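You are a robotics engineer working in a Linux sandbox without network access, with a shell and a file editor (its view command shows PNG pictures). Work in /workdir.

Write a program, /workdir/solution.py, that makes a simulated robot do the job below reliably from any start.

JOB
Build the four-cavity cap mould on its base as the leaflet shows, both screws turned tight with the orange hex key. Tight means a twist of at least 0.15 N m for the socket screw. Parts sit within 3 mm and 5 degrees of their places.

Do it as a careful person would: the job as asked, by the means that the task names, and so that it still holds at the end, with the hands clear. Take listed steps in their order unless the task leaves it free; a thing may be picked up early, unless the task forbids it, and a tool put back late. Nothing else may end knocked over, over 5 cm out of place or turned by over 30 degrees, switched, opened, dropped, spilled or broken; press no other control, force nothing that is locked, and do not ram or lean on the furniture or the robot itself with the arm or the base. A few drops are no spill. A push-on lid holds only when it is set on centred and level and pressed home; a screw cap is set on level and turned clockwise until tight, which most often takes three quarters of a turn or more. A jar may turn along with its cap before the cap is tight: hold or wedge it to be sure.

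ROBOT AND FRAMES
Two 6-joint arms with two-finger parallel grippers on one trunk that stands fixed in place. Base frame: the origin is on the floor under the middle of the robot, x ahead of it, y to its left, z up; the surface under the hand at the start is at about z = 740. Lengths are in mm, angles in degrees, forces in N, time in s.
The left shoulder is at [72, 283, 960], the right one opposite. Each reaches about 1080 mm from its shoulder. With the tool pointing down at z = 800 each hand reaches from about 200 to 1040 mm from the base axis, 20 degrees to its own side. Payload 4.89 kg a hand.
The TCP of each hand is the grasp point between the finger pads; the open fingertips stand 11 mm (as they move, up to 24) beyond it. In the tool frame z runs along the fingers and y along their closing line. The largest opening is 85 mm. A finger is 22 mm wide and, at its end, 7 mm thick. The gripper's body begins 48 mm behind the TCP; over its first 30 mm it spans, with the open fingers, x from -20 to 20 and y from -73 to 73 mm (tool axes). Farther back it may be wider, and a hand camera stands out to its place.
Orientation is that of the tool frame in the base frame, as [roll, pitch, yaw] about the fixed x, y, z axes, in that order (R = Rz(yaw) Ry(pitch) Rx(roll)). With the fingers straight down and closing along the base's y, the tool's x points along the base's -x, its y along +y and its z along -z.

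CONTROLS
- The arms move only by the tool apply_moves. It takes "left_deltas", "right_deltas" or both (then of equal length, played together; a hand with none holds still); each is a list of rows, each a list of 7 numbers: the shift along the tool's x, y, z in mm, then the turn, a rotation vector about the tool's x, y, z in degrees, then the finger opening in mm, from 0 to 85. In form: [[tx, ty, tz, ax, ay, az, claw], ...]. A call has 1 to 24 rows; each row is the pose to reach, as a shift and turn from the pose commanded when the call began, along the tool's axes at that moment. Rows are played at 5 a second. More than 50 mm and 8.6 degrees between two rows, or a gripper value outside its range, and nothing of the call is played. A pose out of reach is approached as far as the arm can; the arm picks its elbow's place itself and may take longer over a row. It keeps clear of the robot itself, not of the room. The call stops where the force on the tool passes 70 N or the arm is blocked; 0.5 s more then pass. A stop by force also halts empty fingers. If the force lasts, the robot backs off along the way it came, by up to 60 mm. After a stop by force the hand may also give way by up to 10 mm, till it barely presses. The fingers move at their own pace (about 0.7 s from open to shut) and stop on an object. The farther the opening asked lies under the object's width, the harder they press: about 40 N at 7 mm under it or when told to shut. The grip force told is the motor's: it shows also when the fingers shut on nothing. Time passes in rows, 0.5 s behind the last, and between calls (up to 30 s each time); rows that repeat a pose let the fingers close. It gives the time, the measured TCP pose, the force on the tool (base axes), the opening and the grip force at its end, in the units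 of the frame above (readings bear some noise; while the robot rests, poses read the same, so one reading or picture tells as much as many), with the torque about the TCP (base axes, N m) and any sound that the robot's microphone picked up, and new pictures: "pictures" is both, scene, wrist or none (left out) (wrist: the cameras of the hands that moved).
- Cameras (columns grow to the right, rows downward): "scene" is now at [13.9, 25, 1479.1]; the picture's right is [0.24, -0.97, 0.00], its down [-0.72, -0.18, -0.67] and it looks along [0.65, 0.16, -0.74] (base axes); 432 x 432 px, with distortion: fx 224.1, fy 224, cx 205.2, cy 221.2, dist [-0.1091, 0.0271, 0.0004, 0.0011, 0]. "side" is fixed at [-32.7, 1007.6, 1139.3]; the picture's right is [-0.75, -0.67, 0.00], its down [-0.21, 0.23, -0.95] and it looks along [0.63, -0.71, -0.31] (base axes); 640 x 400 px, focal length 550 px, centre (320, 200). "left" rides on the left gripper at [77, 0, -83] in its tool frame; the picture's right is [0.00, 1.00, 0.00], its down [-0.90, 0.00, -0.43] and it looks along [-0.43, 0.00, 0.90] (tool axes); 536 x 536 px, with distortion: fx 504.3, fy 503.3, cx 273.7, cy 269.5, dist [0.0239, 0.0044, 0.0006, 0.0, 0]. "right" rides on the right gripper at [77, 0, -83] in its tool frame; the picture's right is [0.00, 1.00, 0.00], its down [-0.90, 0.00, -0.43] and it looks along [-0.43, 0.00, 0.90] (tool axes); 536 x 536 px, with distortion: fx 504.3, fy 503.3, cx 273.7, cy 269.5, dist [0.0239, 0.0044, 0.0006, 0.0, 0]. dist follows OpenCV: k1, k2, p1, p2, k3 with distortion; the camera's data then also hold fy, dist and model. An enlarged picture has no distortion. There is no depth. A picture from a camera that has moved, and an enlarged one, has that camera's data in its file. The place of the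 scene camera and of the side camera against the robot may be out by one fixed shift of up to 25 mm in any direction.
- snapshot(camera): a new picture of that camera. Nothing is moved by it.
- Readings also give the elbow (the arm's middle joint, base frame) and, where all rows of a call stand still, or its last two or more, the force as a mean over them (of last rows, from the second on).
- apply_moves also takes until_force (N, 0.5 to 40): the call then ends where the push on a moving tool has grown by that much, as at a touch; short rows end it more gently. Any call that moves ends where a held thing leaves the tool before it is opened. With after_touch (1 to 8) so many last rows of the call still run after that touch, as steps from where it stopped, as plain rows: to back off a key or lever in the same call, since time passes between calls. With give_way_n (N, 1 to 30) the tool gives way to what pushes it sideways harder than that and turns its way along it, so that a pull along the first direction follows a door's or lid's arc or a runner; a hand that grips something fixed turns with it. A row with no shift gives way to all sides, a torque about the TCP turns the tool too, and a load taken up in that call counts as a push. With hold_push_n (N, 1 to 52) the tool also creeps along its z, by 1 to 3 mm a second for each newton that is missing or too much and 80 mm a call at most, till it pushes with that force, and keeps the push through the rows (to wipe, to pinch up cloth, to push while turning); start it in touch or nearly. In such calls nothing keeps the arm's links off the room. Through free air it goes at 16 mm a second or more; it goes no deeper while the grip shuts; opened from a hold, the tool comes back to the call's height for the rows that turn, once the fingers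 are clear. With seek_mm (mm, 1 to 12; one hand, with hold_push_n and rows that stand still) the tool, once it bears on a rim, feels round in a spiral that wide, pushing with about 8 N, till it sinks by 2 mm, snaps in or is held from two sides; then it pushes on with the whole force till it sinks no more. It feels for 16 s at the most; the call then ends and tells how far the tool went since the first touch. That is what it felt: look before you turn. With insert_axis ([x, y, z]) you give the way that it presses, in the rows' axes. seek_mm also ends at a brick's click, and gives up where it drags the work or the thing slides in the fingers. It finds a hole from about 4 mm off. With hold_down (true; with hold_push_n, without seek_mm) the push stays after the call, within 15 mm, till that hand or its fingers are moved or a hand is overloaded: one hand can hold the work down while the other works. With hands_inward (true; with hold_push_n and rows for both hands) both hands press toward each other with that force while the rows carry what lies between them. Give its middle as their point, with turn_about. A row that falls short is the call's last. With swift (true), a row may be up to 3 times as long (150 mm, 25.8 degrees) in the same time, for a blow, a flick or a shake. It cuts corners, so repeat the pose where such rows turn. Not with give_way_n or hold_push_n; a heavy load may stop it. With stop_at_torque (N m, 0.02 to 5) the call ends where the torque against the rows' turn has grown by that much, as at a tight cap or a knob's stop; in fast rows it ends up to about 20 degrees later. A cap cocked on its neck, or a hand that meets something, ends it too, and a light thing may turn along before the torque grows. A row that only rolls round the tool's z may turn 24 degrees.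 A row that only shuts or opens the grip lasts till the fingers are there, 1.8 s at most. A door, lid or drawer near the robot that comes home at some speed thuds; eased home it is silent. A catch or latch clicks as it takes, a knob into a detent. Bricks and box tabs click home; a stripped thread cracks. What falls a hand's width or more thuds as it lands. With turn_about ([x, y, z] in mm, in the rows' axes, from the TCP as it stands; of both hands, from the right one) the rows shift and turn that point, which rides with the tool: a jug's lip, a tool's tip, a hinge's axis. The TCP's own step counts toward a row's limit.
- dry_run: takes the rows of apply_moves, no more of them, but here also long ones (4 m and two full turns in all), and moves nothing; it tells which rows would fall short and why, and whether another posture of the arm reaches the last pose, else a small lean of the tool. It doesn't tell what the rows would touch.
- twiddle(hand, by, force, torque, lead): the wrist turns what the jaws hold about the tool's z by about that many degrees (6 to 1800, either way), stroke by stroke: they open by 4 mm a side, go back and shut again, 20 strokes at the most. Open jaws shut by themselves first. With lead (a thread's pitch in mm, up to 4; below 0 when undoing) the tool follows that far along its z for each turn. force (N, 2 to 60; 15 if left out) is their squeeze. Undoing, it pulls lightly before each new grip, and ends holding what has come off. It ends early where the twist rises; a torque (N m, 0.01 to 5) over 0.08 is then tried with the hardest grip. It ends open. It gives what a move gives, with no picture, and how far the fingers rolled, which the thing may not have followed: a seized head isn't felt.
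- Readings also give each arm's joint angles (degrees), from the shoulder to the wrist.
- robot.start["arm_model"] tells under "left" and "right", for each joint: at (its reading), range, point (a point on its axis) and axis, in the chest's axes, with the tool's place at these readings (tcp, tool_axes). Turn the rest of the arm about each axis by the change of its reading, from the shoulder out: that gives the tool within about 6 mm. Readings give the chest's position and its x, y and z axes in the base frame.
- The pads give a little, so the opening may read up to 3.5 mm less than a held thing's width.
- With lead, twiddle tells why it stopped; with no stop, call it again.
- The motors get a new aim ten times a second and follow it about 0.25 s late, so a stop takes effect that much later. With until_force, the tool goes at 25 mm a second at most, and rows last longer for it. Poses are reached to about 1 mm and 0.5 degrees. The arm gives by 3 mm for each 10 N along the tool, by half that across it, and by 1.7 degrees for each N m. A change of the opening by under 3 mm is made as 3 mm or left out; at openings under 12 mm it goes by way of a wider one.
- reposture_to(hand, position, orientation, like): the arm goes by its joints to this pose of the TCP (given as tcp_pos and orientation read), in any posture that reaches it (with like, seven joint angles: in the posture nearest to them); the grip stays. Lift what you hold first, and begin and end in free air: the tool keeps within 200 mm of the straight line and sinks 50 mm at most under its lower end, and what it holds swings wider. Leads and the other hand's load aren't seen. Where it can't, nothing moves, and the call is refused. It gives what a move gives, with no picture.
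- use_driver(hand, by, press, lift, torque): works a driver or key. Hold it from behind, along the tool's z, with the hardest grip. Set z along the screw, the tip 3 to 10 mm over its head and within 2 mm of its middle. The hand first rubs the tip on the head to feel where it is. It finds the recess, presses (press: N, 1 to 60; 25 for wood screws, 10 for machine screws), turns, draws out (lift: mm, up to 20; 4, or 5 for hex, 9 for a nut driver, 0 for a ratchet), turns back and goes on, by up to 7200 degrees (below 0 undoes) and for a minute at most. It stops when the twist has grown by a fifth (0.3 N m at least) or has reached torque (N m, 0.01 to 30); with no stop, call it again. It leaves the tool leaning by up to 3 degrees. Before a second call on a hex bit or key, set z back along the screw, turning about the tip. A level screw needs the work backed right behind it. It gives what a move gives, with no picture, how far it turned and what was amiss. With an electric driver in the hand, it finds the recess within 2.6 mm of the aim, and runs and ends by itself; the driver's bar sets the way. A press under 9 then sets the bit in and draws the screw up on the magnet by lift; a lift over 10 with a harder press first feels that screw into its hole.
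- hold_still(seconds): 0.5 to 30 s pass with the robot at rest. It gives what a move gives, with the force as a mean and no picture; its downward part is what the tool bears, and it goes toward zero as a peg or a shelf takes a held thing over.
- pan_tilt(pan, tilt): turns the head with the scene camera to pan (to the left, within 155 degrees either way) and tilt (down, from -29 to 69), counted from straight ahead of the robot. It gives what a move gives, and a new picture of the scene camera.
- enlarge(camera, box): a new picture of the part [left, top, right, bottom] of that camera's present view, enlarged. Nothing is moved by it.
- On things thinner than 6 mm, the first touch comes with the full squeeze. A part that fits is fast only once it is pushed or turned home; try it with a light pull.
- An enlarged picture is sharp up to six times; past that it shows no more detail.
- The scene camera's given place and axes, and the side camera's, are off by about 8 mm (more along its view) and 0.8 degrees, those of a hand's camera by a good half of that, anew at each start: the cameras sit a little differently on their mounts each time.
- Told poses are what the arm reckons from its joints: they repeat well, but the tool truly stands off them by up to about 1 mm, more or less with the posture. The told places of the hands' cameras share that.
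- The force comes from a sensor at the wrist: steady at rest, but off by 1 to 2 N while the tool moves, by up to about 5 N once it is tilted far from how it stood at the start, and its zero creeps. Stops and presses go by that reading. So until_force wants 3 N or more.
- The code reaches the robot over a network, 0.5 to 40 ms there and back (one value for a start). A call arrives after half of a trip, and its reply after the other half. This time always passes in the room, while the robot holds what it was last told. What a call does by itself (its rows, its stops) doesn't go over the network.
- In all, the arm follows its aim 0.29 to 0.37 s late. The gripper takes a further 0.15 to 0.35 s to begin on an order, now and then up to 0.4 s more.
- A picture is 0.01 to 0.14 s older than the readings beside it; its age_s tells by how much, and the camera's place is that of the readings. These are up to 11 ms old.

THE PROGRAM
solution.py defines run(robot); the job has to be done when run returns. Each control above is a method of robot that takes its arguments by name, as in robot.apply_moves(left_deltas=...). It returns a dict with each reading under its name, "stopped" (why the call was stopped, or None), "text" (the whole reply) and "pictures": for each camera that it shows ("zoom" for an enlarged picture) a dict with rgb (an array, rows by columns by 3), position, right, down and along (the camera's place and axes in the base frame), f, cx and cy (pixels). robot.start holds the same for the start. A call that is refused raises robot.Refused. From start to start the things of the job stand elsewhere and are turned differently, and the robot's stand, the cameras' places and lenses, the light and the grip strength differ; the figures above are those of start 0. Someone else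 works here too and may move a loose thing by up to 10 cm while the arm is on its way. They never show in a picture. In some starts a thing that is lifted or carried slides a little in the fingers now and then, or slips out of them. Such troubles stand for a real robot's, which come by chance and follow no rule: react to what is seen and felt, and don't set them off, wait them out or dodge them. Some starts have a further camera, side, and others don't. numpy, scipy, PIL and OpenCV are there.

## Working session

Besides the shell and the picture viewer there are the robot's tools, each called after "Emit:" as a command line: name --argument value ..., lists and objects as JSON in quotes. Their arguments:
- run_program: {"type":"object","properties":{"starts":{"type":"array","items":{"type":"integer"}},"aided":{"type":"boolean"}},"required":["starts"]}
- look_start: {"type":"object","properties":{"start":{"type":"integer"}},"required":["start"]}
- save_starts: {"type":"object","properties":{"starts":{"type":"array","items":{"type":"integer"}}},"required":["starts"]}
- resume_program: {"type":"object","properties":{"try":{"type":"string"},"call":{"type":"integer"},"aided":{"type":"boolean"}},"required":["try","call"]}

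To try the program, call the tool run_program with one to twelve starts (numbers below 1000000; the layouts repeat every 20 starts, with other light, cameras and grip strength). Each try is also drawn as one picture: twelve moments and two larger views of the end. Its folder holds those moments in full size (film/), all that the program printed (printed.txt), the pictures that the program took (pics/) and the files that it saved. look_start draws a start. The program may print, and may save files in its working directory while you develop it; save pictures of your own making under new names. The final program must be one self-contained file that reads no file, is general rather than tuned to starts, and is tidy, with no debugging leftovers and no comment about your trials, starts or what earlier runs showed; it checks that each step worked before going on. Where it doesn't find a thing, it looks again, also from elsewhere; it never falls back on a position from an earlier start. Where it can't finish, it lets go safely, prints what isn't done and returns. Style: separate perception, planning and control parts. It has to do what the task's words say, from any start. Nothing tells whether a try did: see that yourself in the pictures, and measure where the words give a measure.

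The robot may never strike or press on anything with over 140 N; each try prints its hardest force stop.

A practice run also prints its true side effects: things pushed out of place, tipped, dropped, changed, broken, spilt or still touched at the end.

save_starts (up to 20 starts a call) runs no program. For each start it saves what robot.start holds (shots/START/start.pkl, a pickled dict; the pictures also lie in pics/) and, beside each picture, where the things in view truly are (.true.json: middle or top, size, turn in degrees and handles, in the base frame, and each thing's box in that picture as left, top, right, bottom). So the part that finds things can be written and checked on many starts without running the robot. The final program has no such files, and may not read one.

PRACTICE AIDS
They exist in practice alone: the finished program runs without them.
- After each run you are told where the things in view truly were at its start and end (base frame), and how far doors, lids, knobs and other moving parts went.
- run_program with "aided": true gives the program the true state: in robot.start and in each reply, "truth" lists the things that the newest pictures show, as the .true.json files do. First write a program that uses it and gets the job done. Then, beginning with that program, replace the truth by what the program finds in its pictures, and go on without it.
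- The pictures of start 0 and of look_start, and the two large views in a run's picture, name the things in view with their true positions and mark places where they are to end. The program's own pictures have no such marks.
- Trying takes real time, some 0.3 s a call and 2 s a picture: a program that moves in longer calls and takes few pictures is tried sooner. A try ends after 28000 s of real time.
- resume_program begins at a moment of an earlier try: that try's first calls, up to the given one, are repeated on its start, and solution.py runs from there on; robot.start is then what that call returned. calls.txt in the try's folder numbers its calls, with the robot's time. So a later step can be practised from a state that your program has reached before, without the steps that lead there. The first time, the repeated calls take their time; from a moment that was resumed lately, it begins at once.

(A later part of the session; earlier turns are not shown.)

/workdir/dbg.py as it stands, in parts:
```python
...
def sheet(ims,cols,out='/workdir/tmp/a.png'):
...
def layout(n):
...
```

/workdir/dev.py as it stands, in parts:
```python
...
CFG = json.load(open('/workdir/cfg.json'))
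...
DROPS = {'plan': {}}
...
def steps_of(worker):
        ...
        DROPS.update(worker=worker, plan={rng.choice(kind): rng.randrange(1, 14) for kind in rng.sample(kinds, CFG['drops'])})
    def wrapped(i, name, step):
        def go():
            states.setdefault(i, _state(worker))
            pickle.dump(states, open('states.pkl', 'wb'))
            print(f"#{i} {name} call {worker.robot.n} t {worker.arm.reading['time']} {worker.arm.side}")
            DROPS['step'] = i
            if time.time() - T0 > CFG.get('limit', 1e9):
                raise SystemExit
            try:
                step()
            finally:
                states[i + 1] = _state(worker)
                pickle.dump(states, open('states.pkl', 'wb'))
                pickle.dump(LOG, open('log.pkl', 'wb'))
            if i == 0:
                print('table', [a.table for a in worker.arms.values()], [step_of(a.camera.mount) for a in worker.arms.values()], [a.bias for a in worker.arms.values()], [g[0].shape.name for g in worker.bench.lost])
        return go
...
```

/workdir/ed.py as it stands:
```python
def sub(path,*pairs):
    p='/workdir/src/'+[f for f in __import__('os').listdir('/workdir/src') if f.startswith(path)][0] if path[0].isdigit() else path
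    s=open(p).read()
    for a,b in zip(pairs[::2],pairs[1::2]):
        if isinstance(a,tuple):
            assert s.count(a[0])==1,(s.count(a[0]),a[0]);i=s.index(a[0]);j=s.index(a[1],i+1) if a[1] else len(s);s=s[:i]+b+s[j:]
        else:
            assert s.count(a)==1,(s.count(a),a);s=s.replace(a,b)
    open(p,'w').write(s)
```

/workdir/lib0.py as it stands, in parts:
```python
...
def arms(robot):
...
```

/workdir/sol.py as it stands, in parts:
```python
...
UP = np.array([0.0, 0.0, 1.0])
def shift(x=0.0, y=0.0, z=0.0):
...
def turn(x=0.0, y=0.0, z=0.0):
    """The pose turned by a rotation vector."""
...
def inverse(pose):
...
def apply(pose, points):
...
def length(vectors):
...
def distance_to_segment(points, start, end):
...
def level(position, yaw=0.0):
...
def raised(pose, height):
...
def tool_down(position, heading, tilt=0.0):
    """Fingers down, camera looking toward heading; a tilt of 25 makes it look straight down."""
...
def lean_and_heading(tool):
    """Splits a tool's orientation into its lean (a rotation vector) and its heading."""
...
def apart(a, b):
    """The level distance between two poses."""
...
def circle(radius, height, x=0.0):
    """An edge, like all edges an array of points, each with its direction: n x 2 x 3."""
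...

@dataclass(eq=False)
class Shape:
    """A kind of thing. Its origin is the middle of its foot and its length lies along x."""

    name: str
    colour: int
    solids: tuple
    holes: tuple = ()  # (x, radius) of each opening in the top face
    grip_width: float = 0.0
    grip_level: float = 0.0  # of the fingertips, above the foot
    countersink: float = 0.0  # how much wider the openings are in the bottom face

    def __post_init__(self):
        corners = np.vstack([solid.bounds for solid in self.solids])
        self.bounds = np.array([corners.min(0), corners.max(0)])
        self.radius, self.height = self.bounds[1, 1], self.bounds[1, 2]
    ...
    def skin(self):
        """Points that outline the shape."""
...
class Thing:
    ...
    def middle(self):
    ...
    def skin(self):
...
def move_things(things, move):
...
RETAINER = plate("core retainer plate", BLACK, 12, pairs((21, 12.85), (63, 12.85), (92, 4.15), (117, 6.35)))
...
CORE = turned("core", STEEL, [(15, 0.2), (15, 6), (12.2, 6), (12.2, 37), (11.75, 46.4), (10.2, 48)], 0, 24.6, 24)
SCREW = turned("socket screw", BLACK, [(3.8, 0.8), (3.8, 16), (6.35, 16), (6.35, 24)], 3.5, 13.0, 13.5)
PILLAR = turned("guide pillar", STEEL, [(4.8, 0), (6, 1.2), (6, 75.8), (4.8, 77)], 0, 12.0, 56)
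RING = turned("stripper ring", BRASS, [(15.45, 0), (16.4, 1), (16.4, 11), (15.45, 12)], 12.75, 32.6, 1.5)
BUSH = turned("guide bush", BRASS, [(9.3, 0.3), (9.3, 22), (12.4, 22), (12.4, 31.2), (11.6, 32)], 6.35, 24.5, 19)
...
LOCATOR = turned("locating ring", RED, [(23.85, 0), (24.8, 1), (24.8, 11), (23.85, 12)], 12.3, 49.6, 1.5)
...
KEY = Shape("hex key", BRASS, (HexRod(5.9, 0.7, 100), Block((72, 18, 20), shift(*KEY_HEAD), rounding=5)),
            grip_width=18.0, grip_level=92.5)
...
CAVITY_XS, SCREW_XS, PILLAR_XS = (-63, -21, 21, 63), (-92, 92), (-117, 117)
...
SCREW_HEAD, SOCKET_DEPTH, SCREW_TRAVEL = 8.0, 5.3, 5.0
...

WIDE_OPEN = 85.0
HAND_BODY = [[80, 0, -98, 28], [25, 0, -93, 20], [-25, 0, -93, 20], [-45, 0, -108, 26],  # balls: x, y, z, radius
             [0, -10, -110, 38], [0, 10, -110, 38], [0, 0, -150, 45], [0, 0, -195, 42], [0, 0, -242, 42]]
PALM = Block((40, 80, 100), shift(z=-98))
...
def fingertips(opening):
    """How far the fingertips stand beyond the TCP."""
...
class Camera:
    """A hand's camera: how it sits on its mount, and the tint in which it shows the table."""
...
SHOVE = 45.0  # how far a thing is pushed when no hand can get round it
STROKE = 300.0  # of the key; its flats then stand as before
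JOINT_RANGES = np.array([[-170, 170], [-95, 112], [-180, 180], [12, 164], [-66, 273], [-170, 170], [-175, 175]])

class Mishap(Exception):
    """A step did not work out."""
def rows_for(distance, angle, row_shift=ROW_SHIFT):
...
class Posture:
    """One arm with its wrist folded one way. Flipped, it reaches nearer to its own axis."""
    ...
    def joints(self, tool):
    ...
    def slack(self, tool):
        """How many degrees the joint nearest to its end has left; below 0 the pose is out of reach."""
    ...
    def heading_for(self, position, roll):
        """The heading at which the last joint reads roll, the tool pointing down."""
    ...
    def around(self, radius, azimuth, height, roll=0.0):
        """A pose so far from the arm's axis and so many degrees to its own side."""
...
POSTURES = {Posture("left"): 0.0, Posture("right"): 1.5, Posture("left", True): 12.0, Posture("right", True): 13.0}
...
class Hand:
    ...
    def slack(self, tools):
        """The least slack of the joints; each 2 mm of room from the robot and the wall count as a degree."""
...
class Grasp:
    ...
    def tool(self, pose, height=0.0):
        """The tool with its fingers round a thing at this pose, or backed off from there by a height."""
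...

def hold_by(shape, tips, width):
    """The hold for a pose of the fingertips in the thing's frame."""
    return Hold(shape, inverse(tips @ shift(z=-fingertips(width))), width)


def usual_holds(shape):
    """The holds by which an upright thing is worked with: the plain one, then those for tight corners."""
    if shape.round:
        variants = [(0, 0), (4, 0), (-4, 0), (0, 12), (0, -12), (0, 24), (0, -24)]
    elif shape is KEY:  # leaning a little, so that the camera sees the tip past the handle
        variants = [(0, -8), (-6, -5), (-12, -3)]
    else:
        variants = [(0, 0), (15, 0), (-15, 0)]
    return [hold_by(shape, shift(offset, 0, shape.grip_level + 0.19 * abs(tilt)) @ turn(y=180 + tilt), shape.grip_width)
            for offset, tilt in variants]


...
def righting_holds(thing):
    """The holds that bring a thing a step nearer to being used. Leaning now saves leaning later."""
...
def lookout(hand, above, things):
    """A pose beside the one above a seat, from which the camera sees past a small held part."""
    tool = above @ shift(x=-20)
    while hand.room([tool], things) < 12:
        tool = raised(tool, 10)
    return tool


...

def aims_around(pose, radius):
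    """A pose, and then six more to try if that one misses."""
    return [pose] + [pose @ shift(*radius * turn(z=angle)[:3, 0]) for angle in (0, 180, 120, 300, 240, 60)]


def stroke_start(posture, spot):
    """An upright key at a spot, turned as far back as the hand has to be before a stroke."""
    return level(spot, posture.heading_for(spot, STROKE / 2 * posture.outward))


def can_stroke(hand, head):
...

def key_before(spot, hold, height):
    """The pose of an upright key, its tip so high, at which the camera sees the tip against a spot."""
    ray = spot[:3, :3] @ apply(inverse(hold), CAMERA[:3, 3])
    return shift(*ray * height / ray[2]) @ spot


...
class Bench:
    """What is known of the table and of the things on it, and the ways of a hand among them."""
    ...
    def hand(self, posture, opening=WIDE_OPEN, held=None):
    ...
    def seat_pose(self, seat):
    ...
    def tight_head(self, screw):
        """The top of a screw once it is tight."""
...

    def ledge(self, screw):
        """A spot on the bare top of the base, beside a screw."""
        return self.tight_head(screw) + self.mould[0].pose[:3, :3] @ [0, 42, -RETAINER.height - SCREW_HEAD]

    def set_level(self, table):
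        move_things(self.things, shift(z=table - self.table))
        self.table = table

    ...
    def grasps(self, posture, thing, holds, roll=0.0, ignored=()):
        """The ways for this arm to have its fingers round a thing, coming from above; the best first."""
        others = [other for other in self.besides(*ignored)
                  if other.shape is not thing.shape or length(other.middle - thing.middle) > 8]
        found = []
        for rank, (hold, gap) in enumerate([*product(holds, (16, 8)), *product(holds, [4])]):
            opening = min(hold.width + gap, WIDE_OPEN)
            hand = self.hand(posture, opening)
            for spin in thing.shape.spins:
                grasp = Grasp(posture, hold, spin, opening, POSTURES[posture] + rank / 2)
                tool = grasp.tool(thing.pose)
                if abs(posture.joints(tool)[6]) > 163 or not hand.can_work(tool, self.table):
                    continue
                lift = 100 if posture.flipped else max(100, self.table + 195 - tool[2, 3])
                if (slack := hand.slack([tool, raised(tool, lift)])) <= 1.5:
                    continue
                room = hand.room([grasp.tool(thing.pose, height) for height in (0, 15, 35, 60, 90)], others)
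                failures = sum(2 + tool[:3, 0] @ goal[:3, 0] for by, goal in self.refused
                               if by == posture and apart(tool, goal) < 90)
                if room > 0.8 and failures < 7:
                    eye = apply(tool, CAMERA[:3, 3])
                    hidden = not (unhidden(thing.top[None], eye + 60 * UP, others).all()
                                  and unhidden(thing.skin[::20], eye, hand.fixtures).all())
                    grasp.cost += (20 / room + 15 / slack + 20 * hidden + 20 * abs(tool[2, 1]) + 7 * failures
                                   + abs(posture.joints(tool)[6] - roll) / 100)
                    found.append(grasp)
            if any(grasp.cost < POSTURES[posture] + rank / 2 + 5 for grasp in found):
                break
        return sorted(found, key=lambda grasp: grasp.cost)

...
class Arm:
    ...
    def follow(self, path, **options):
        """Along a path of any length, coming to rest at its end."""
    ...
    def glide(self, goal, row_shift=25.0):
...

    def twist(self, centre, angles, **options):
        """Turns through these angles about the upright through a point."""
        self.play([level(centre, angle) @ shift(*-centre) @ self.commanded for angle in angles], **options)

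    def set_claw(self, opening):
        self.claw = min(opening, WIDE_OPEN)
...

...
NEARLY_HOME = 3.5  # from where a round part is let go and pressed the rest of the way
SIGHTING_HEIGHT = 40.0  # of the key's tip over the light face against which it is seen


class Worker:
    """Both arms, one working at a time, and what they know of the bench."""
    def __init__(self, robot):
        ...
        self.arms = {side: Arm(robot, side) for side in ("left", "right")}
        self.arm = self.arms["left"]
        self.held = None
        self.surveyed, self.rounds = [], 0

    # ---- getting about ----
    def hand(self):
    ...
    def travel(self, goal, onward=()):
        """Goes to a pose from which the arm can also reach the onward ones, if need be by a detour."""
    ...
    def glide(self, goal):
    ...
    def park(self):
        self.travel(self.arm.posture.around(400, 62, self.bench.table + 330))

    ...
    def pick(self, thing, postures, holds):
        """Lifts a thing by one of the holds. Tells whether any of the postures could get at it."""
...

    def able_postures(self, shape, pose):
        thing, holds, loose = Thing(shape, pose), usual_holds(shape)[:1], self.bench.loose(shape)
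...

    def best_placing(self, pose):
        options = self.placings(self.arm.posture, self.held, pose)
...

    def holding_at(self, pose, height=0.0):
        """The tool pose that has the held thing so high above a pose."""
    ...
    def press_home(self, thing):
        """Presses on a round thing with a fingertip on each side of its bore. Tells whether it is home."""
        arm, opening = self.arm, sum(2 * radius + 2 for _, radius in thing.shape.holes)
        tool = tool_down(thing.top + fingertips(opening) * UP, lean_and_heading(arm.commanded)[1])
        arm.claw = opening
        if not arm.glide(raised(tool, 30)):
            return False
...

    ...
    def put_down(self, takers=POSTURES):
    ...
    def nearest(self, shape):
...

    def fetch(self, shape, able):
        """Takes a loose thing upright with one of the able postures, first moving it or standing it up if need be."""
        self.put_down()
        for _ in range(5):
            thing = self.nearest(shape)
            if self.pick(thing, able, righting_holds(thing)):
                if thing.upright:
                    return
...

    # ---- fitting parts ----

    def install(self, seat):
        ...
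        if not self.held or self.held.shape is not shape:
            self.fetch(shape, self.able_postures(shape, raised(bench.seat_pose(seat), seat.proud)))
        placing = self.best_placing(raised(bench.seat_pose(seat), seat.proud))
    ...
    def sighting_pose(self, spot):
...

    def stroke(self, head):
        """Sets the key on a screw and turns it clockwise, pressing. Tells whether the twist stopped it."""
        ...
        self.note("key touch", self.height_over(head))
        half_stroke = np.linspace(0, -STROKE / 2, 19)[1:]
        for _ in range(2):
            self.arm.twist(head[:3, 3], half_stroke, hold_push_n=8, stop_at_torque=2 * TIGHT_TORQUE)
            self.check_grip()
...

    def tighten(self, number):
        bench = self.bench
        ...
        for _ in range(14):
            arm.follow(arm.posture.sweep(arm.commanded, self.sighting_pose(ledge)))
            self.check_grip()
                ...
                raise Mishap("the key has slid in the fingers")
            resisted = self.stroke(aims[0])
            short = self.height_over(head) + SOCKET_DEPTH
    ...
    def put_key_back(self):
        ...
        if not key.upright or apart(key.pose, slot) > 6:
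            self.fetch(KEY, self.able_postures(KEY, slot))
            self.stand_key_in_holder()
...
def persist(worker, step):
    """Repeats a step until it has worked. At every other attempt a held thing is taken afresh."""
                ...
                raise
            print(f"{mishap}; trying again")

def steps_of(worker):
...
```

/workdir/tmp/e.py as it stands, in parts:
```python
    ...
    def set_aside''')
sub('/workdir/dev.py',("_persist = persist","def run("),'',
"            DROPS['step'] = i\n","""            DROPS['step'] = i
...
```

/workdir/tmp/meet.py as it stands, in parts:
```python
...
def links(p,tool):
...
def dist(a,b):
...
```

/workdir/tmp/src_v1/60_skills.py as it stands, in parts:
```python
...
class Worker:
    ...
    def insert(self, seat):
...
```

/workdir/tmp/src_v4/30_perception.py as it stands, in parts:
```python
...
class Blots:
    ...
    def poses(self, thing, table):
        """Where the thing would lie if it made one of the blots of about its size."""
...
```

```bash
cd /workdir && cat > tmp/lay3.py <<'EOF'
import sys; sys.path.insert(0,'/workdir'); sys.path.insert(0,'/workdir/tmp')
from dbg import *
from meet import links,dist
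from multiprocessing import Pool
cv2.setNumThreads(1)
def nm(p): return p.side[0]+'f'*p.flipped
def shifted(n,fx,ey):
    b=layout(n);d=np.array([fx,ey])-b.extent[0]
    move_things(b.things,shift(*d));b.bare=b.bare+d;b.extent=b.extent+d;b.extent[1,0]=min(928,b.extent[0,0]+678)
    return b
def gap(p,tool):
    o=Posture('left' if p.side=='right' else 'right')
    A,B=links(p,tool),links(o,o.around(520,62,1070))
    return min((round(dist(a,bb)),ka,kb) for ka,a in A.items() for kb,bb in B.items())
def one(a):
    b=shifted(*a);out=[str(a)]
    slot=[p for p in POSTURES if b.grasps(p,Thing(KEY,b.key_slot),usual_holds(KEY)[:1])]
    out.append('slot '+','.join(map(nm,slot)))
    bad=False
    for x in SCREW_XS:
        top=apply(b.mould[0].pose,[x,0,49])
        st=[p for p in POSTURES if can_stroke(b.hand(p,18),top)]
        able=[p for p in st if p in slot]
        gs=[gap(p,stroke_start(p,top)@inverse(usual_holds(KEY)[0].pose)) for p in able[:1]]
        out.append(f'{top[:2].round()} '+','.join(map(nm,st))+f' {gs}')
        bad|=not able or gs[0][0]<150
    return ' '.join(out) if bad else None
if __name__=='__main__':
    cases=list(product(range(20),(180,230,285,340),(-545,-495,-445,-395,-340)))
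    with Pool(2) as p: R=p.map(one,cases,4)
    print('\n'.join(r for r in R if r)); print(sum(map(bool,R)),len(R))
EOF
time python3 tmp/lay3.py
```

```text
(0, 340, -495) slot r [594.  66.] l,r [(516, 'w1', 'upper')] [641. 243.] l []
(1, 340, -495) slot r [608.  68.] l,r [(523, 'w1', 'upper')] [609. 252.] l []
(4, 340, -545) slot r [667.  34.] l,r [(573, 'elbow', 'upper')] [665. 218.] l []
(4, 340, -495) slot r [667.  84.] l,r [(549, 'elbow', 'upper')] [665. 268.] l []
(5, 340, -495) slot r [661. 235.] l [] [478. 247.] l,r [(325, 'tool', 'sh')]
(7, 180, -395) slot l,r [432. 258.] l,r [(667, 'w1', 'upper')] [252. 298.]  []
(7, 180, -340) slot l,r [432. 313.] l,r [(683, 'sh', 'sh')] [252. 353.]  []
(9, 340, -445) slot r [590.  95.] l,r [(495, 'w1', 'upper')] [590. 279.] l []
(15, 180, -395) slot l,r,rf [439. 272.] l,r [(680, 'w1', 'upper')] [262. 323.]  []
(15, 180, -340) slot l,r [439. 327.] l,r [(683, 'sh', 'sh')] [262. 378.]  []
(17, 340, -545) slot r [511. 173.] l,r [(391, 'tool', 'sh')] [695. 179.] l []
(18, 180, -340) slot l,r [259. 338.]  [] [443. 341.] l,r [(682, 'sh', 'sh')]
(19, 340, -545) slot r [476. 189.] l,r [(353, 'tool', 'sh')] [659. 201.] l []
13 400
real	0m44.520s
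user	1m27.322s
sys	0m0.143s
```

```bash
cd /workdir && cat > tmp/e1.py <<'EOF'
import sys; sys.path.insert(0,'/workdir')
from ed import sub
sub('40',
'''STROKE = 300.0  # of the key; its flats then stand as before
''','''SWEEPS = 300, 180, 120, 60  # of the key in one stroke; its flats then stand as before
SIGHTING_HEIGHT = 40.0  # of the key's tip over the light face against which it is seen
GIVEN_UP = 7.0  # the weight of failures from which a pose is no longer tried
''',
('def stroke_start(','def key_before('),'',
'''def hold_by(shape''','''@dataclass
class Stroke:
    """How a screw is turned: the upright key on its head and on a ledge beside it, both turned back for a sweep."""

    head: np.ndarray
    ledge: np.ndarray
    sweep: int

    def tools(self, hold):
        keys = [self.head @ level(height * UP, -angle) for angle in range(0, self.sweep + 1, 30) for height in (0, 30)]
        keys += [self.ledge, raised(key_before(self.ledge, hold.pose, SIGHTING_HEIGHT), 30)]
        return [key @ inverse(hold.pose) for key in keys]


def hold_by(shape''',
('    def ledge(self, screw):','    def set_level('),'''    def stroke(self, posture, screw, hold):
        """The longest stroke on a screw for which this arm has room, if there is one."""
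        hand, head = self.hand(posture, hold.width), self.tight_head(screw)
        ledges = [head + self.mould[0].pose[:3, :3] @ [0, y, -RETAINER.height - SCREW_HEAD] for y in (42, -42)]
        for sweep in SWEEPS:
            yaws = [posture.heading_for(head, roll * posture.outward) for roll in range(sweep - 150, 151, 30)]
            strokes = [Stroke(level(head, yaw), level(ledge, yaw), sweep) for yaw, ledge in product(yaws, ledges)]
            slacks = [hand.slack(tools) * (self.failures(posture, tools[0]) < GIVEN_UP)
                      for tools in (stroke.tools(hold) for stroke in strokes)]
            if max(slacks) > 1:
                return strokes[np.argmax(slacks)]
        return None

    def failures(self, posture, tool):
        """The weight of this step's vain moves to about there; it is greater where the hand was turned alike."""
        return sum(2 + tool[:3, 0] @ goal[:3, 0]
                   for by, goal in self.refused if by == posture and apart(tool, goal) < 90)

''',
'''                failures = sum(2 + tool[:3, 0] @ goal[:3, 0] for by, goal in self.refused
                               if by == posture and apart(tool, goal) < 90)
                if room > 0.8 and failures < 7:
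''','''                if room > 0.8 and (failures := self.failures(posture, tool)) < GIVEN_UP:
''')
sub('50',('    def twist(self','    def set_claw'),'''    def twist(self, centre, angle, **options):
        """Turns about the upright through a point."""
        angles = np.linspace(0, angle, 1 + rows_for(0, abs(angle)))[1:]
        self.play([level(centre, yaw) @ shift(*-centre) @ self.commanded for yaw in angles], **options)

''')
sub('60','''SIGHTING_HEIGHT = 40.0  # of the key's tip over the light face against which it is seen
''','',
'around(400, 62,','around(520, 62,',
'def stroke(self, head):','def stroke(self, head, sweep):',
'''        half_stroke = np.linspace(0, -STROKE / 2, 19)[1:]
''','','half_stroke,','-sweep / 2,',
('    def tighten(self, number):','            arm.follow(arm.posture.sweep('),'''    def bring_key(self, screw):
        """Brings the key over a screw, with the arm that has room for the longest stroke. Gives that stroke."""
        bench = self.bench
        sweeps = {posture: stroke.sweep for posture in self.able_postures(KEY, bench.key_slot)
                  if (stroke := bench.stroke(posture, screw, usual_holds(KEY)[0]))}
        able = [posture for posture, sweep in sweeps.items() if sweep == max(sweeps.values())]
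        if not self.held or self.held.width != KEY.grip_width or self.arm.posture not in able:
            self.fetch(KEY, able)
        self.travel(raised(self.sighting_pose(self.best_stroke(screw).ledge), 30))
        self.check_mould(self.arm.look())
        return self.best_stroke(screw)

    def best_stroke(self, screw):
        stroke = self.bench.stroke(self.arm.posture, screw, self.held)
        if not stroke:
            raise Mishap("the hand has no room to turn the key")
        return stroke

    def tighten(self, number):
        screw = [thing for thing in self.bench.mould if thing.shape is SCREW][number]
        stroke = self.bring_key(screw)
        arm, head, ledge = self.arm, stroke.head, stroke.ledge
        aims = [head] + aims_around(head, 0.9)
        in_doubt = True
        for _ in range(8 + 1800 // stroke.sweep):
''',
'self.stroke(aims[0])','self.stroke(aims[0], stroke.sweep)')
EOF
python3 tmp/e1.py && python3 build.py && cat > tmp/fake.py <<'EOF'
"""kinematics-only rehearsal of the whole job on shifted layouts"""
import sys,io,contextlib,traceback; sys.path.insert(0,'/workdir'); sys.path.insert(0,'/workdir/tmp')
from dbg import *
import sol
from meet import links
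from lay3 import shifted,nm
from multiprocessing import Pool
cv2.setNumThreads(1)
RAD=dict(base=70,sh=65,upper=62,elbow=60,fore=45,w1=50,w2=50,tool=48,cam=30)
class FR:
    class Refused(Exception): pass
class FakeArm(Arm):
    def __init__(s,robot,side):
        s.side,s.robot=side,robot;s.flipped=False;s.claw=85;s.table=740;s.reading={'stopped':None};s.camera=Camera()
        s.commanded=Posture(side).around(520,62,1070);s.rows_=0;s.width=None
    pose=property(lambda s:s.commanded)
    posture=property(lambda s:Posture(s.side,s.flipped))
    opening=property(lambda s:s.claw if s.claw else (s.w.held.width if s.w.held else s.width or 0))
    def read(s,n): return s.posture.joints(s.pose) if 'joint' in n else np.zeros(3)
    def why(s,t):
        if s.posture.slack(t)<-1: return 'joint'
        o=[a for a in s.w.arms.values() if a is not s][0]
        A,B=links(s.posture,t),links(o.posture,o.pose)
        for ka in ('fore','w1','w2','tool','cam'):
            P=np.linspace(*A[ka],8)
            for kb in ('base','sh','upper','elbow'):
                if distance_to_segment(P,*B[kb]).min()<RAD[ka]+RAD[kb]+3: return f'other {ka} {kb}'
                if ka!='fore' and kb!='elbow' and distance_to_segment(P,*A[kb]).min()<RAD[ka]+RAD[kb]+3: return f'own {ka} {kb}'
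    def can_follow(s,path):
        for t in path[::-2]:
            if y:=s.why(t): print('  dry',nm(s.posture),y,t[:3,3].round());return False
        return True
    def play(s,poses,**o):
        s.reading={'stopped':None};s.rows_+=len(poses)+3
        assert len(poses)<=24
        for t in poses[::-4]:
            if y:=s.why(t): print('  SHORT',nm(s.posture),y,t[:3,3].round());return False
        s.commanded=poses[-1];return True
    def flip_wrist(s): s.flipped=not s.flipped
    def look(s,*a): return None
    look_closer=look
sol.Arm=FakeArm
class W(Worker):
    def confirm(s,t): pass
    check_mould=check_seated=look_over=confirm
    def take_stock(s): pass
    def refit(s,*a): pass
    def trim(s,*a): return True
    def check_hold(s): return 0
    sight_key=check_hold
    def find_again(s,t,spot): t.pose=shift(*(spot-t.middle))@t.pose;print('  again',t.shape.name)
    def approach(s,*a):
        g=Worker.approach(s,*a)
        if g: s.arm.width=g.hold.width
        return g
    def gauge_key(s,spot): s.glide(s.holding_at(spot));s.glide(s.holding_at(spot,40))
    def sink(s,pose,g): s.glide(s.holding_at(pose))
    def stroke(s,head,sweep):
        if sweep<300: print('  sweep',sweep,nm(s.arm.posture))
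        s.glide(s.holding_at(head,-SOCKET_DEPTH))
        for _ in range(2): s.arm.twist(head[:3,3],-sweep/2)
        return True
    def press_home(s,t):
        Worker.press_home(s,t);return True
    def set_aside(s,takers): print('  aside',s.held.shape.name);Worker.set_aside(s,takers)
def one(a):
    f=io.StringIO();t0=time.time()
    with contextlib.redirect_stdout(f):
        w=W(FR);w.bench=shifted(*a)
        for arm in w.arms.values(): arm.w=w
        try:
            for i,(n,st) in enumerate(steps_of(w)): persist(w,st)
            w.park();r='ok'
        except Mishap as e: r=f'FAIL {i} {e}'
        except Exception: r='CRASH '+traceback.format_exc()[-600:]
    L=f.getvalue().replace('; trying again','').split('\n');out=[]
    for l in L:
        if l and l not in out: out.append(l)
    return f"{a} {r} {time.time()-t0:.0f}s tries {sum(not l.startswith(' ') for l in L if l)}: "+';'.join(out)[:330]
if __name__=='__main__':
    cases=eval(sys.argv[1])
    with Pool(2) as p:
        for r in p.imap_unordered(one,cases): print(r,flush=True)
EOF
time OMP_NUM_THREADS=1 python3 tmp/fake.py "[(0,340,-495),(4,340,-495),(7,180,-395),(7,180,-340),(15,180,-340),(18,180,-340),(18,190,-394),(17,340,-545)]"
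```

```text
(4, 340, -495) ok 38s tries 0:   sweep 60 r
(0, 340, -495) ok 50s tries 0:   sweep 180 r
(7, 180, -395) ok 97s tries 6: the right arm has no clear way;  aside core;the hand cannot bring the core to its place;the hand cannot bring the socket screw to its place;  aside socket screw;  sweep 120 l;  dry lf joint [ 208.  308. 1022.];  dry lf joint [ 208.  308. 1007.]
(15, 180, -340) FAIL 11 the hand cannot bring the guide pillar to its place 274s tries 10:   dry lf joint [243. 384. 974.];  dry lf joint [ 243.  384. 1034.];the left arm has no clear way;  sweep 120 l;  aside guide pillar;there is no free spot for the guide pillar;the hand cannot bring the guide pillar to its place
(18, 180, -340) ok 34s tries 0:   sweep 120 l
(7, 180, -340) FAIL 12 the hand cannot bring the guide pillar to its place 412s tries 16:   aside core;  dry lf joint [235. 477. 975.];the left arm has no clear way;  dry lf joint [ 235.  477. 1010.];the hand cannot bring the socket screw to its place;  aside socket screw;  dry lf joint [233. 357. 973.];  dry lf joint [ 233.  357. 1044.];  sweep 60 l;  aside guide pillar;there is no free spot for the guide pillar;the
(18, 190, -394) ok 40s tries 4:   dry r other tool sh [250. 288. 853.];the right arm has no clear way;  aside socket screw;  dry r other tool sh [250. 288. 852.];the hand cannot bring the socket screw to its place
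(17, 340, -545) ok 40s tries 0:   sweep 180 r
real	8m22.281s
user	16m15.481s
sys	0m0.318s
```

```bash
cd /workdir && cat > tmp/map.py <<'EOF'
import sys; sys.path.insert(0,'/workdir'); sys.path.insert(0,'/workdir/tmp')
from dbg import *
b=Bench()
for shape,z in ((PILLAR,745),(BUSH,796)):
  print(shape.name)
  for x in (200,220,240,260,280,300):
    row=[]
    for y in (240,280,320,360,400):
        t=Thing(shape,level([x,y,z]));s=''
        for p,c in zip(POSTURES,'lrf'):
            for k in (0,3,4,5,6):
                if b.grasps(p,t,usual_holds(shape)[k:k+1]): s+=c+str(k);break
        row.append(s.ljust(7))
    print(x,*row)
EOF
time python3 tmp/map.py
```

```text
guide pillar
200 l3r0f0  l3r4f0  l5f3    l5f5    l5f5   
220 l3r0f0  l3r4f0  l3f3    l5f3    l5f4   
240 l0r0f0  l3r4f0  l3r6f0  l3f0    l3f3   
260 l0r0f0  l3r0f0  l3r6f0  l3f0    l3f0   
280 l0r0f0  l0r0f0  l3r4f0  l3r6f0  l3f0   
300 l0r0f0  l0r0f0  l0r3f0  l0r6f0  l3r6f0 
guide bush
200 l3r0f0  l3r4f0  l3f3    l5f5    l5f5   
220 l0r0f0  l3r4f0  l3f0    l3f3    l5f3   
240 l0r0f0  l3r4f0  l3r6f0  l3f0    l3f3   
260 l0r0f0  l0r0f0  l3r6f0  l3f0    l3f0   
280 l0r0f0  l0r0f0  l0r4f0  l3r6f0  l3f0   
300 l0r0f0  l0r0f0  l0r3f0  l0r6f0  l0r6f0 
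real	1m0.027s
user	1m0.011s
sys	0m0.109s
```

```bash
cd /workdir && cat > tmp/e1.py <<'EOF'
import sys; sys.path.insert(0,'/workdir')
from ed import sub
sub('60',
('    def able_postures(self','    def best_placing('),'''    def able_postures(self, hold, pose):
        thing, loose = Thing(hold.shape, pose), self.bench.loose(hold.shape)
        return [posture for posture in POSTURES if self.bench.grasps(posture, thing, [hold], ignored=loose)]

''',
'''    def fetch(self, shape, able):
        """Takes a loose thing upright with one of the able postures, first moving it or standing it up if need be."""
        self.put_down()
        for _ in range(5):
            thing = self.nearest(shape)
            if self.pick(thing, able, righting_holds(thing)):
''','''    def fetch(self, holds, able):
        """Takes a loose thing by one of the holds and able postures, first moving it or standing it up if need be."""
        shape = holds[0].shape
        self.put_down()
        for _ in range(5 if able else 0):
            thing = self.nearest(shape)
            if self.pick(thing, able, holds if thing.upright else righting_holds(thing)):
''',
'''    # ---- fitting parts ----
''','''    def fetch_for(self, shape, pose):
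        """Takes a loose thing so that it can be brought to a pose; by a leaning hand where no other reaches there."""
        holds = usual_holds(shape)
        for hold in holds:
            if able := self.able_postures(hold, pose):
                return self.fetch(holds if hold is holds[0] else [hold], able)
        self.bench.refused.clear()
        raise Mishap(f"no hand reaches the place of the {shape.name}")

    # ---- fitting parts ----
''',
'self.fetch(shape, self.able_postures(shape, raised(bench.seat_pose(seat), seat.proud)))','self.fetch_for(shape, raised(bench.seat_pose(seat), seat.proud))',
'''        bench = self.bench
        sweeps = {posture: stroke.sweep for posture in self.able_postures(KEY, bench.key_slot)
                  if (stroke := bench.stroke(posture, screw, usual_holds(KEY)[0]))}
''','''        bench, holds = self.bench, usual_holds(KEY)
        sweeps = {posture: stroke.sweep for posture in self.able_postures(holds[0], bench.key_slot)
                  if (stroke := bench.stroke(posture, screw, holds[0]))}
''',
'self.fetch(KEY, able)','self.fetch(holds, able)',
'self.fetch(KEY, self.able_postures(KEY, slot))','self.fetch_for(KEY, slot)')
EOF
python3 tmp/e1.py && python3 build.py && (OMP_NUM_THREADS=1 timeout 570 python3 tmp/fake.py "[(7,180,-395),(7,180,-340),(15,180,-340),(15,180,-395),(5,180,-340),(12,180,-340),(2,180,-340),(17,180,-340)]")
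```

```text
(7, 180, -395) ok 68s tries 6: the right arm has no clear way;  aside core;the hand cannot bring the core to its place;the hand cannot bring the socket screw to its place;  aside socket screw;  sweep 120 l;  dry lf joint [ 208.  308. 1022.];  dry lf joint [ 208.  308. 1007.]
(15, 180, -340) ok 45s tries 1:   dry lf joint [243. 384. 974.];  dry lf joint [ 243.  384. 1034.];the left arm has no clear way;  sweep 120 l;  SHORT l own cam base [238. 385. 880.]
(7, 180, -340) ok 137s tries 7:   aside core;  dry lf joint [235. 477. 975.];the left arm has no clear way;  dry lf joint [ 235.  477. 1010.];the hand cannot bring the socket screw to its place;  aside socket screw;  dry lf joint [233. 357. 973.];  dry lf joint [ 233.  357. 1044.];  sweep 60 l;  SHORT l own cam base [228. 358. 880.]
(15, 180, -395) ok 44s tries 0:   sweep 120 l;  dry lf joint [ 219.  336. 1022.]
(5, 180, -340) ok 41s tries 0: 
(12, 180, -340) ok 46s tries 4: the right arm has no clear way;  aside socket screw;the hand cannot bring the socket screw to its place
(2, 180, -340) ok 48s tries 0: 
```

```bash
cd /workdir && pkill -f fake.py; cat > tmp/e1.py <<'EOF'
import sys; sys.path.insert(0,'/workdir')
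from ed import sub
sub('60',
'''        arm, opening = self.arm, sum(2 * radius + 2 for _, radius in thing.shape.holes)
        tool = tool_down(thing.top + fingertips(opening) * UP, lean_and_heading(arm.commanded)[1])
        arm.claw = opening
''','''        arm = self.arm
        arm.claw = sum(2 * radius + 2 for _, radius in thing.shape.holes)
        tool = pressing_pose(self.hand(), arm.commanded, thing.top, arm.claw)
''')
sub('40','''def aims_around(''','''def pressing_pose(hand, present, spot, opening):
    """The pose that has the fingertips on a spot, the hand as much more upright as its room allows."""
    lean, heading = lean_and_heading(present)
    tools = [shift(*spot + FINGER_EDGE * length(less) * UP) @ turn(*less) @ tool_down(fingertips(opening) * UP, heading)
             for less in np.outer((0, 0.5, 1), lean)]
    return next((tool for tool in tools if hand.slack([tool, raised(tool, 45)]) > 0), tools[-1])


def aims_around(''','0.19 * abs(tilt)) @ turn(y=180 + tilt), shape.grip_width)\n            for offset','FINGER_EDGE * abs(tilt)) @ turn(y=180 + tilt),\n                    shape.grip_width) for offset',
'''    tool = above @ shift(x=-20)
''','''    tools = [above @ shift(x=-back) for back in (20, 10, 0)]
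    tool = next((tool for tool in tools if hand.slack([tool]) > 2), above)
''')
sub('25','''WIDE_OPEN = 85.0
''','''WIDE_OPEN = 85.0
FINGER_EDGE = 0.19  # how far the edge of a fingertip dips for each degree that the hand leans
''')
EOF
python3 tmp/e1.py && python3 build.py && cat > tmp/fake1.py <<'EOF'
import sys; sys.path.insert(0,'/workdir/tmp')
from fake import *
a=eval(sys.argv[1])
W.note=lambda s,*v,**k: print('   ',*[round(x,1) if isinstance(x,float) else x for x in v],flush=True) if v[0] in('grasp','shove') else None
w=W(FR);w.bench=shifted(*a)
for arm in w.arms.values(): arm.w=w
print([(t.shape.name[-6:],*t.middle[:2].round().astype(int).tolist()) for t in w.bench.things])
for i,(n,st) in enumerate(steps_of(w)):
    t0=time.time();print(i,n,flush=True);persist(w,st)
EOF
OMP_NUM_THREADS=1 timeout 150 python3 tmp/fake1.py "(17,180,-340)" | tail -40 | cut -c1-700
```

```text
[('eaflet', 739, 192), (' plate', 604, 648), ('d base', 443, 381), (' plate', 268, 619), (' plate', 390, 617), ('holder', 507, -11), ('pillar', 512, 83), ('pillar', 510, 43), ('e bush', 504, -67), ('ex key', 502, -108), ('g ring', 395, 185), ('r ring', 318, 235), ('r ring', 437, -210), ('e bush', 246, -135), ('r ring', 242, 160), ('e bush', 175, 195), ('r ring', 244, 271), (' screw', 320, 111), ('core', 480, 258), (' screw', 595, 3), ('core', 241, 340), ('core', 601, 222), ('core', 551, -177)]
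0 find the parts
1 fit the core
    grasp left False 5 7 7.0
2 fit the core
    grasp left False 0 7 1.2
3 fit the core
    grasp left False 0 7 1.2
4 fit the core
    grasp left False 0 7 2.5
5 fit the core retainer plate
    grasp left False 0 3 3.3
6 fit the socket screw
    grasp left False 0 7 1.3
7 fit the socket screw
    grasp left False 0 7 1.3
8 tighten a screw
    grasp left False 0 3 1.5
9 tighten a screw
10 put the key back
11 fit the guide pillar
    grasp left False 0 7 1.9
12 fit the guide pillar
    grasp left False 0 7 1.3
13 fit the stripper plate
    grasp left False 0 3 1.8
14 fit the stripper ring
    grasp left False 0 7 2.1
15 fit the stripper ring
    grasp left False 3 7 5.9
16 fit the stripper ring
    grasp left False 0 7 2.0
17 fit the stripper ring
    grasp left False 0 7 1.2
18 fit the cavity plate
    grasp left False 0 3 1.4
19 fit the guide bush
```

```bash
cd /workdir && python3 - <<'EOF'
from dbg import *
ims=[]
for n,r in ((17,'040_start117'),(0,'039_start100'),(19,'040_start119'),(13,'040_start113')):
    b=layout(n);im=np.full((700,500,3),255,np.uint8)
    P=lambda p:(int(p[0]/2.2),int(430-p[1]/2.2))
    for p in b.bare: cv2.circle(im,P(p),3,(100,180,220),-1)
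    for t in b.things:
        for p in t.skin: cv2.circle(im,P(p),0,(0,0,0))
    cv2.rectangle(im,P(b.extent[0]),P(b.extent[1]),(0,0,255))
    print(n,sorted(round(t.middle[0]) for t in b.things)[:4],b.extent.ravel())
    s=cv2.imread(f'shots/{n}/pics/'+[f for f in __import__('os').listdir(f'shots/{n}/pics') if f.endswith('scene.png')][0])
    ims.append(np.vstack([im,cv2.resize(s,(500,500))]))
sheet(ims,4)
EOF
```

```text
17 [283, 349, 350, 352] [ 288.02 -389.51  928.02  875.49]
0 [347, 363, 374, 384] [ 285.55 -443.18  925.55  836.82]
19 [383, 392, 392, 413] [ 338.86 -443.86  928.86  851.14]
13 [331, 376, 385, 390] [ 334.26 -442.01 1014.26  837.99]
```

View /workdir/tmp/a.png

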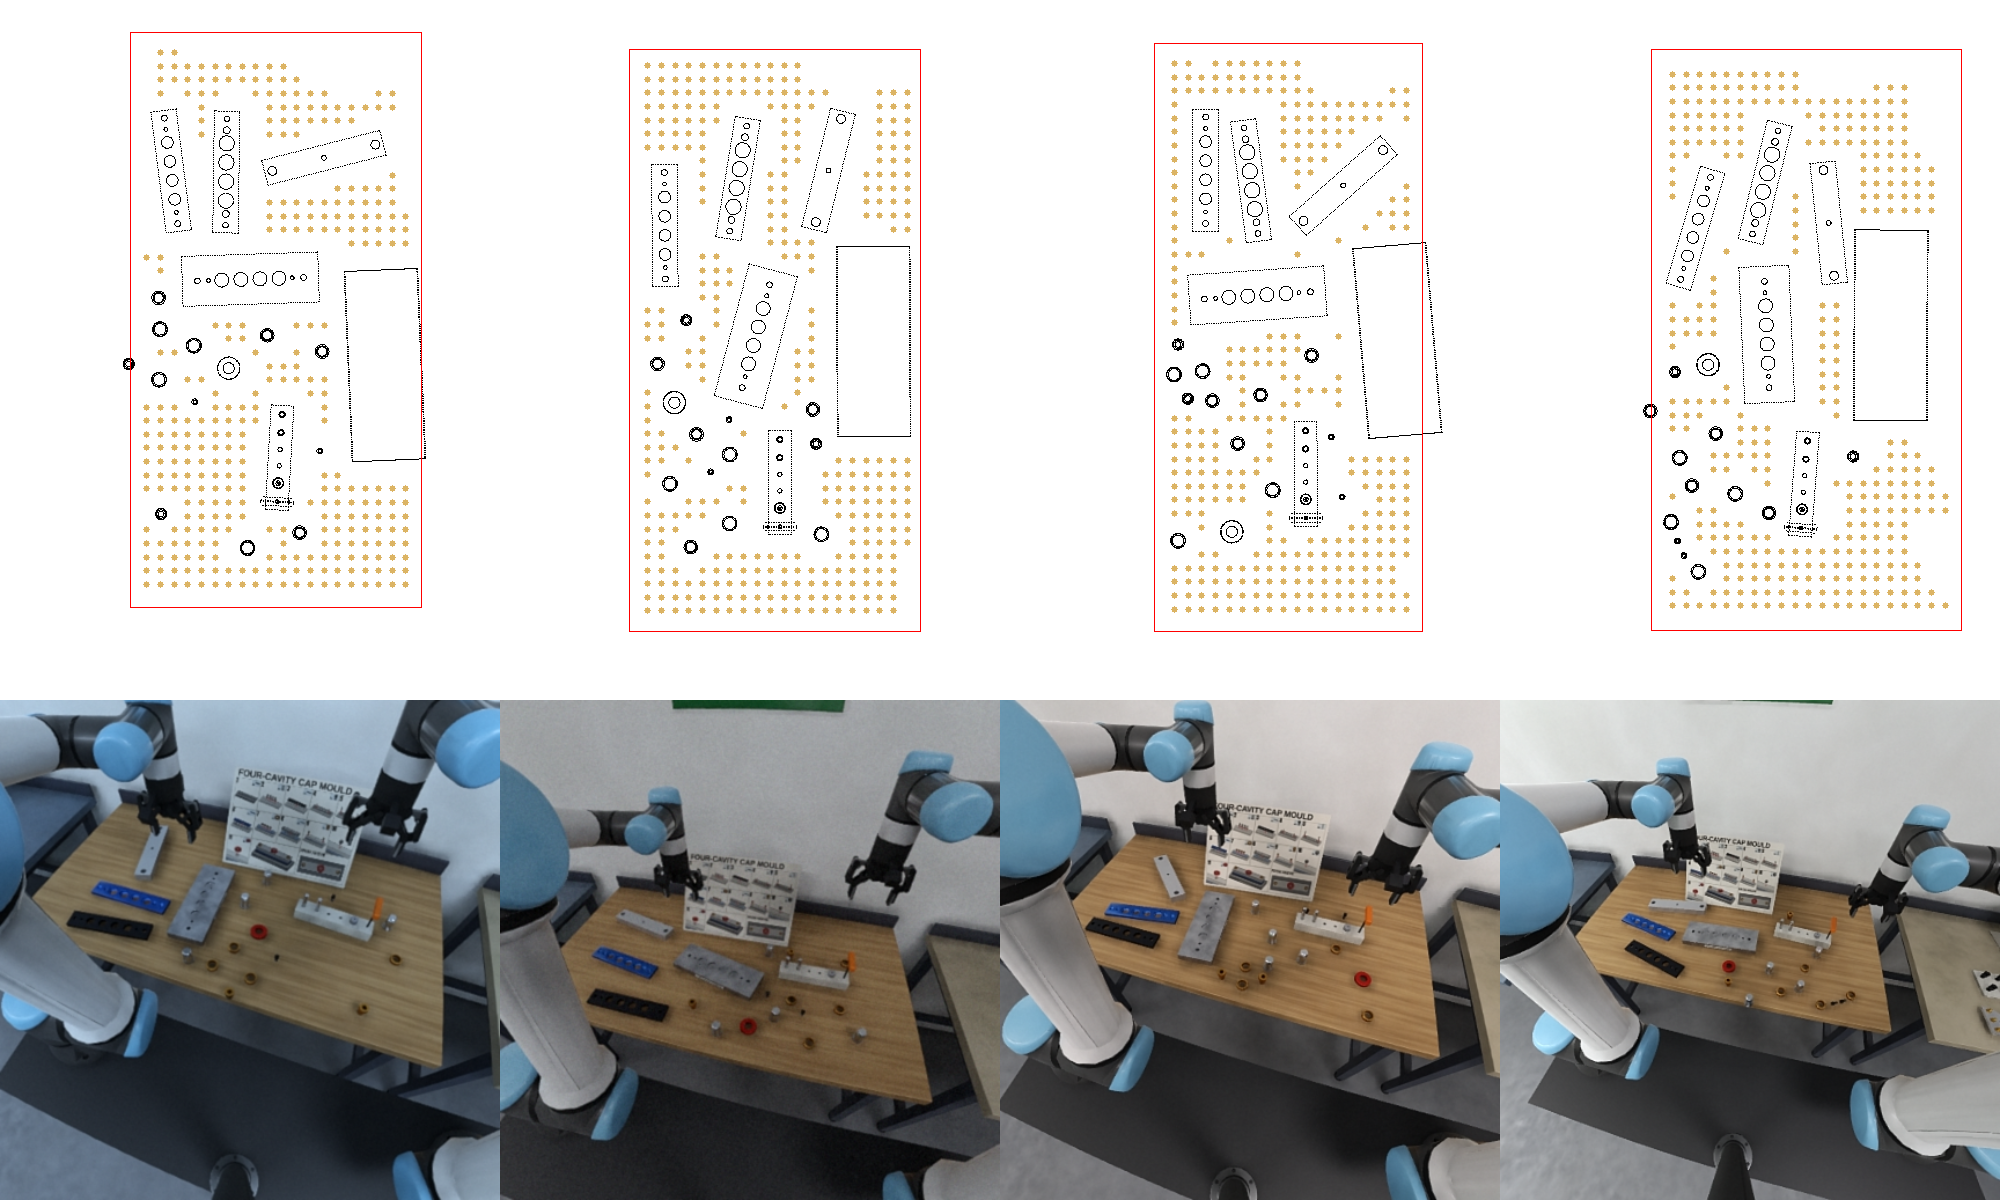

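```bash
cd /workdir && cat > tmp/map.py <<'EOF'
import sys; sys.path.insert(0,'/workdir'); sys.path.insert(0,'/workdir/tmp')
from dbg import *
from multiprocessing import Pool
def one(shape):
  b=Bench();out=[shape.name]
  for x in (182,188,195,205):
    row=[]
    for y in (-350,-250,-100,50,200,300,400):
        t=Thing(shape,level([x,y,740]));s=''
        for p,c in zip(POSTURES,('l','r','L','R')):
            H=usual_holds(shape)
            if g:=b.grasps(p,t,H): s+=c+str(H.index(g[0].hold));break
        row.append((s or '-').ljust(4))
    out.append(f'{x} '+' '.join(row))
  return '\n'.join(out)
with Pool(2) as p: print('\n'.join(p.map(one,[CORE,SCREW,RING,BUSH,LOCATOR],1)))
EOF
time OMP_NUM_THREADS=1 python3 tmp/map.py; python3 - <<'EOF'
from dbg import *
R=[]
for n in range(20):
    for t in layout(n).things:
        if t.shape.round:
            d=min(length((t.middle-Posture(s).root)[:2]) for s in ('left','right'))
            if d<290 or t.middle[0]<225: R.append((round(d),n,t.shape.name,t.middle[:2].round().tolist()))
for r in sorted(R): print(r)
EOF
```

```text
core
182 R6   l0   l0   l0   l5   l5   -   
188 r5   l5   l0   l0   l4   l5   -   
195 r5   l3   l0   l0   l3   l5   L5  
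205 r5   l0   l0   l0   l3   l5   l5  
socket screw
182 R6   l2   l2   l5   l5   l5   -   
188 R6   l5   l0   l0   l3   l5   L6  
195 r5   l3   l0   l0   l3   l5   L5  
205 r5   l1   l0   l0   l3   l5   L5  
stripper ring
182 R6   l2   l4   l4   l4   L6   -   
188 R6   l5   l0   l0   l4   l5   L6  
195 R6   l5   l0   l0   l3   l5   L6  
205 r5   l3   l0   l0   l3   l5   L5  
guide bush
182 R6   l0   l2   l2   l5   l5   -   
188 R6   l5   l0   l0   l4   l5   L6  
195 r5   l3   l0   l0   l3   l5   L5  
205 r5   l1   l0   l0   l3   l5   L5  
locating ring
182 R6   l1   l3   l3   l3   L6   -   
188 R6   l0   l0   l0   l4   l5   L6  
195 R6   l5   l0   l0   l4   l5   L6  
205 r5   l3   l0   l0   l3   l5   L5  
(242, 14, 'stripper ring', [256.0, -278.0])
(249, 2, 'socket screw', [275.0, -295.0])
(249, 15, 'stripper ring', [288.0, -320.0])
(250, 4, 'stripper ring', [308.0, -390.0])
(257, 2, 'stripper ring', [255.0, -253.0])
(260, 12, 'stripper ring', [317.0, -380.0])
(264, 9, 'stripper ring', [248.0, -235.0])
(269, 1, 'core', [294.0, 287.0])
(270, 3, 'guide bush', [315.0, 331.0])
(270, 8, 'locating ring', [235.0, 214.0])
(273, 12, 'core', [280.0, -258.0])
(281, 1, 'guide bush', [227.0, -194.0])
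(282, 8, 'stripper ring', [340.0, 394.0])
(284, 10, 'guide bush', [307.0, 280.0])
(326, 2, 'stripper ring', [198.0, -125.0])
(340, 10, 'core', [220.0, -119.0])
(396, 11, 'core', [219.0, 58.0])
(436, 18, 'core', [211.0, 11.0])
real	1m41.374s
user	3m5.320s
sys	0m0.106s
```

```bash
cd /workdir && python3 - <<'EOF'
from ed import sub
sub('/workdir/dev.py','''    def wrapped(i, name, step):''','''    if CFG.get('force'):
        import random
        rng = random.Random(str(worker.robot.start['pictures']['left']['f']))
        sweep, index = rng.choice([60, 120, 120, 180]), rng.choice([0, 3, 3, 5, 4])
        print('FORCED', sweep, index)
        globals()['SWEEPS'] = tuple(s for s in SWEEPS if s <= sweep)
        if index:
            _able, _press = Worker.able_postures, pressing_pose
            def able(w, hold, pose):
                forced = usual_holds(hold.shape)[index] if hold.shape.round else hold
                if DROPS.get('step') in (2, 7, 12, 15, 20, 21, 22) and not np.allclose(hold.pose, forced.pose) and _able(w, forced, pose):
                    return []
                return _able(w, hold, pose)
            Worker.able_postures = able
            class Tight:
                slack = staticmethod(lambda tools: -1)
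            globals()['pressing_pose'] = lambda hand, *a: _press(Tight if DROPS.get('step') in (12, 20) else hand, *a)
    def wrapped(i, name, step):''')
sub('/workdir/tmp/fake.py','''        w=W(FR);w.bench=shifted(*a)
''','''        w=W(FR);w.bench=shifted(*a)
        if min(t.skin[:,0].min() for t in w.bench.things)<172: return f'{a} skip'
        import signal
        def late(*_): raise TimeoutError
        signal.signal(signal.SIGALRM,late);signal.alarm(240)
''','''        except Exception: r''','''        except TimeoutError: r=f'TIMEOUT {i}'
        except Exception: r''','''    L=f.getvalue()''','''    signal.alarm(0)
    L=f.getvalue()''')
EOF
echo '{"force":1}' > cfg.json && python3 build.py dev.py && python3 - <<'EOF' > tmp/cases.txt
import random,itertools
c=list(itertools.product(range(20),(185,235,288,338),(-542,-492,-443,-393,-345)));random.seed(1);random.shuffle(c)
print(c[:150])
EOF
(OMP_NUM_THREADS=1 nohup python3 tmp/fake.py "$(cat tmp/cases.txt)" > tmp/fake.out 2>&1 &) ; sleep 3; echo started
```

```text
started
```

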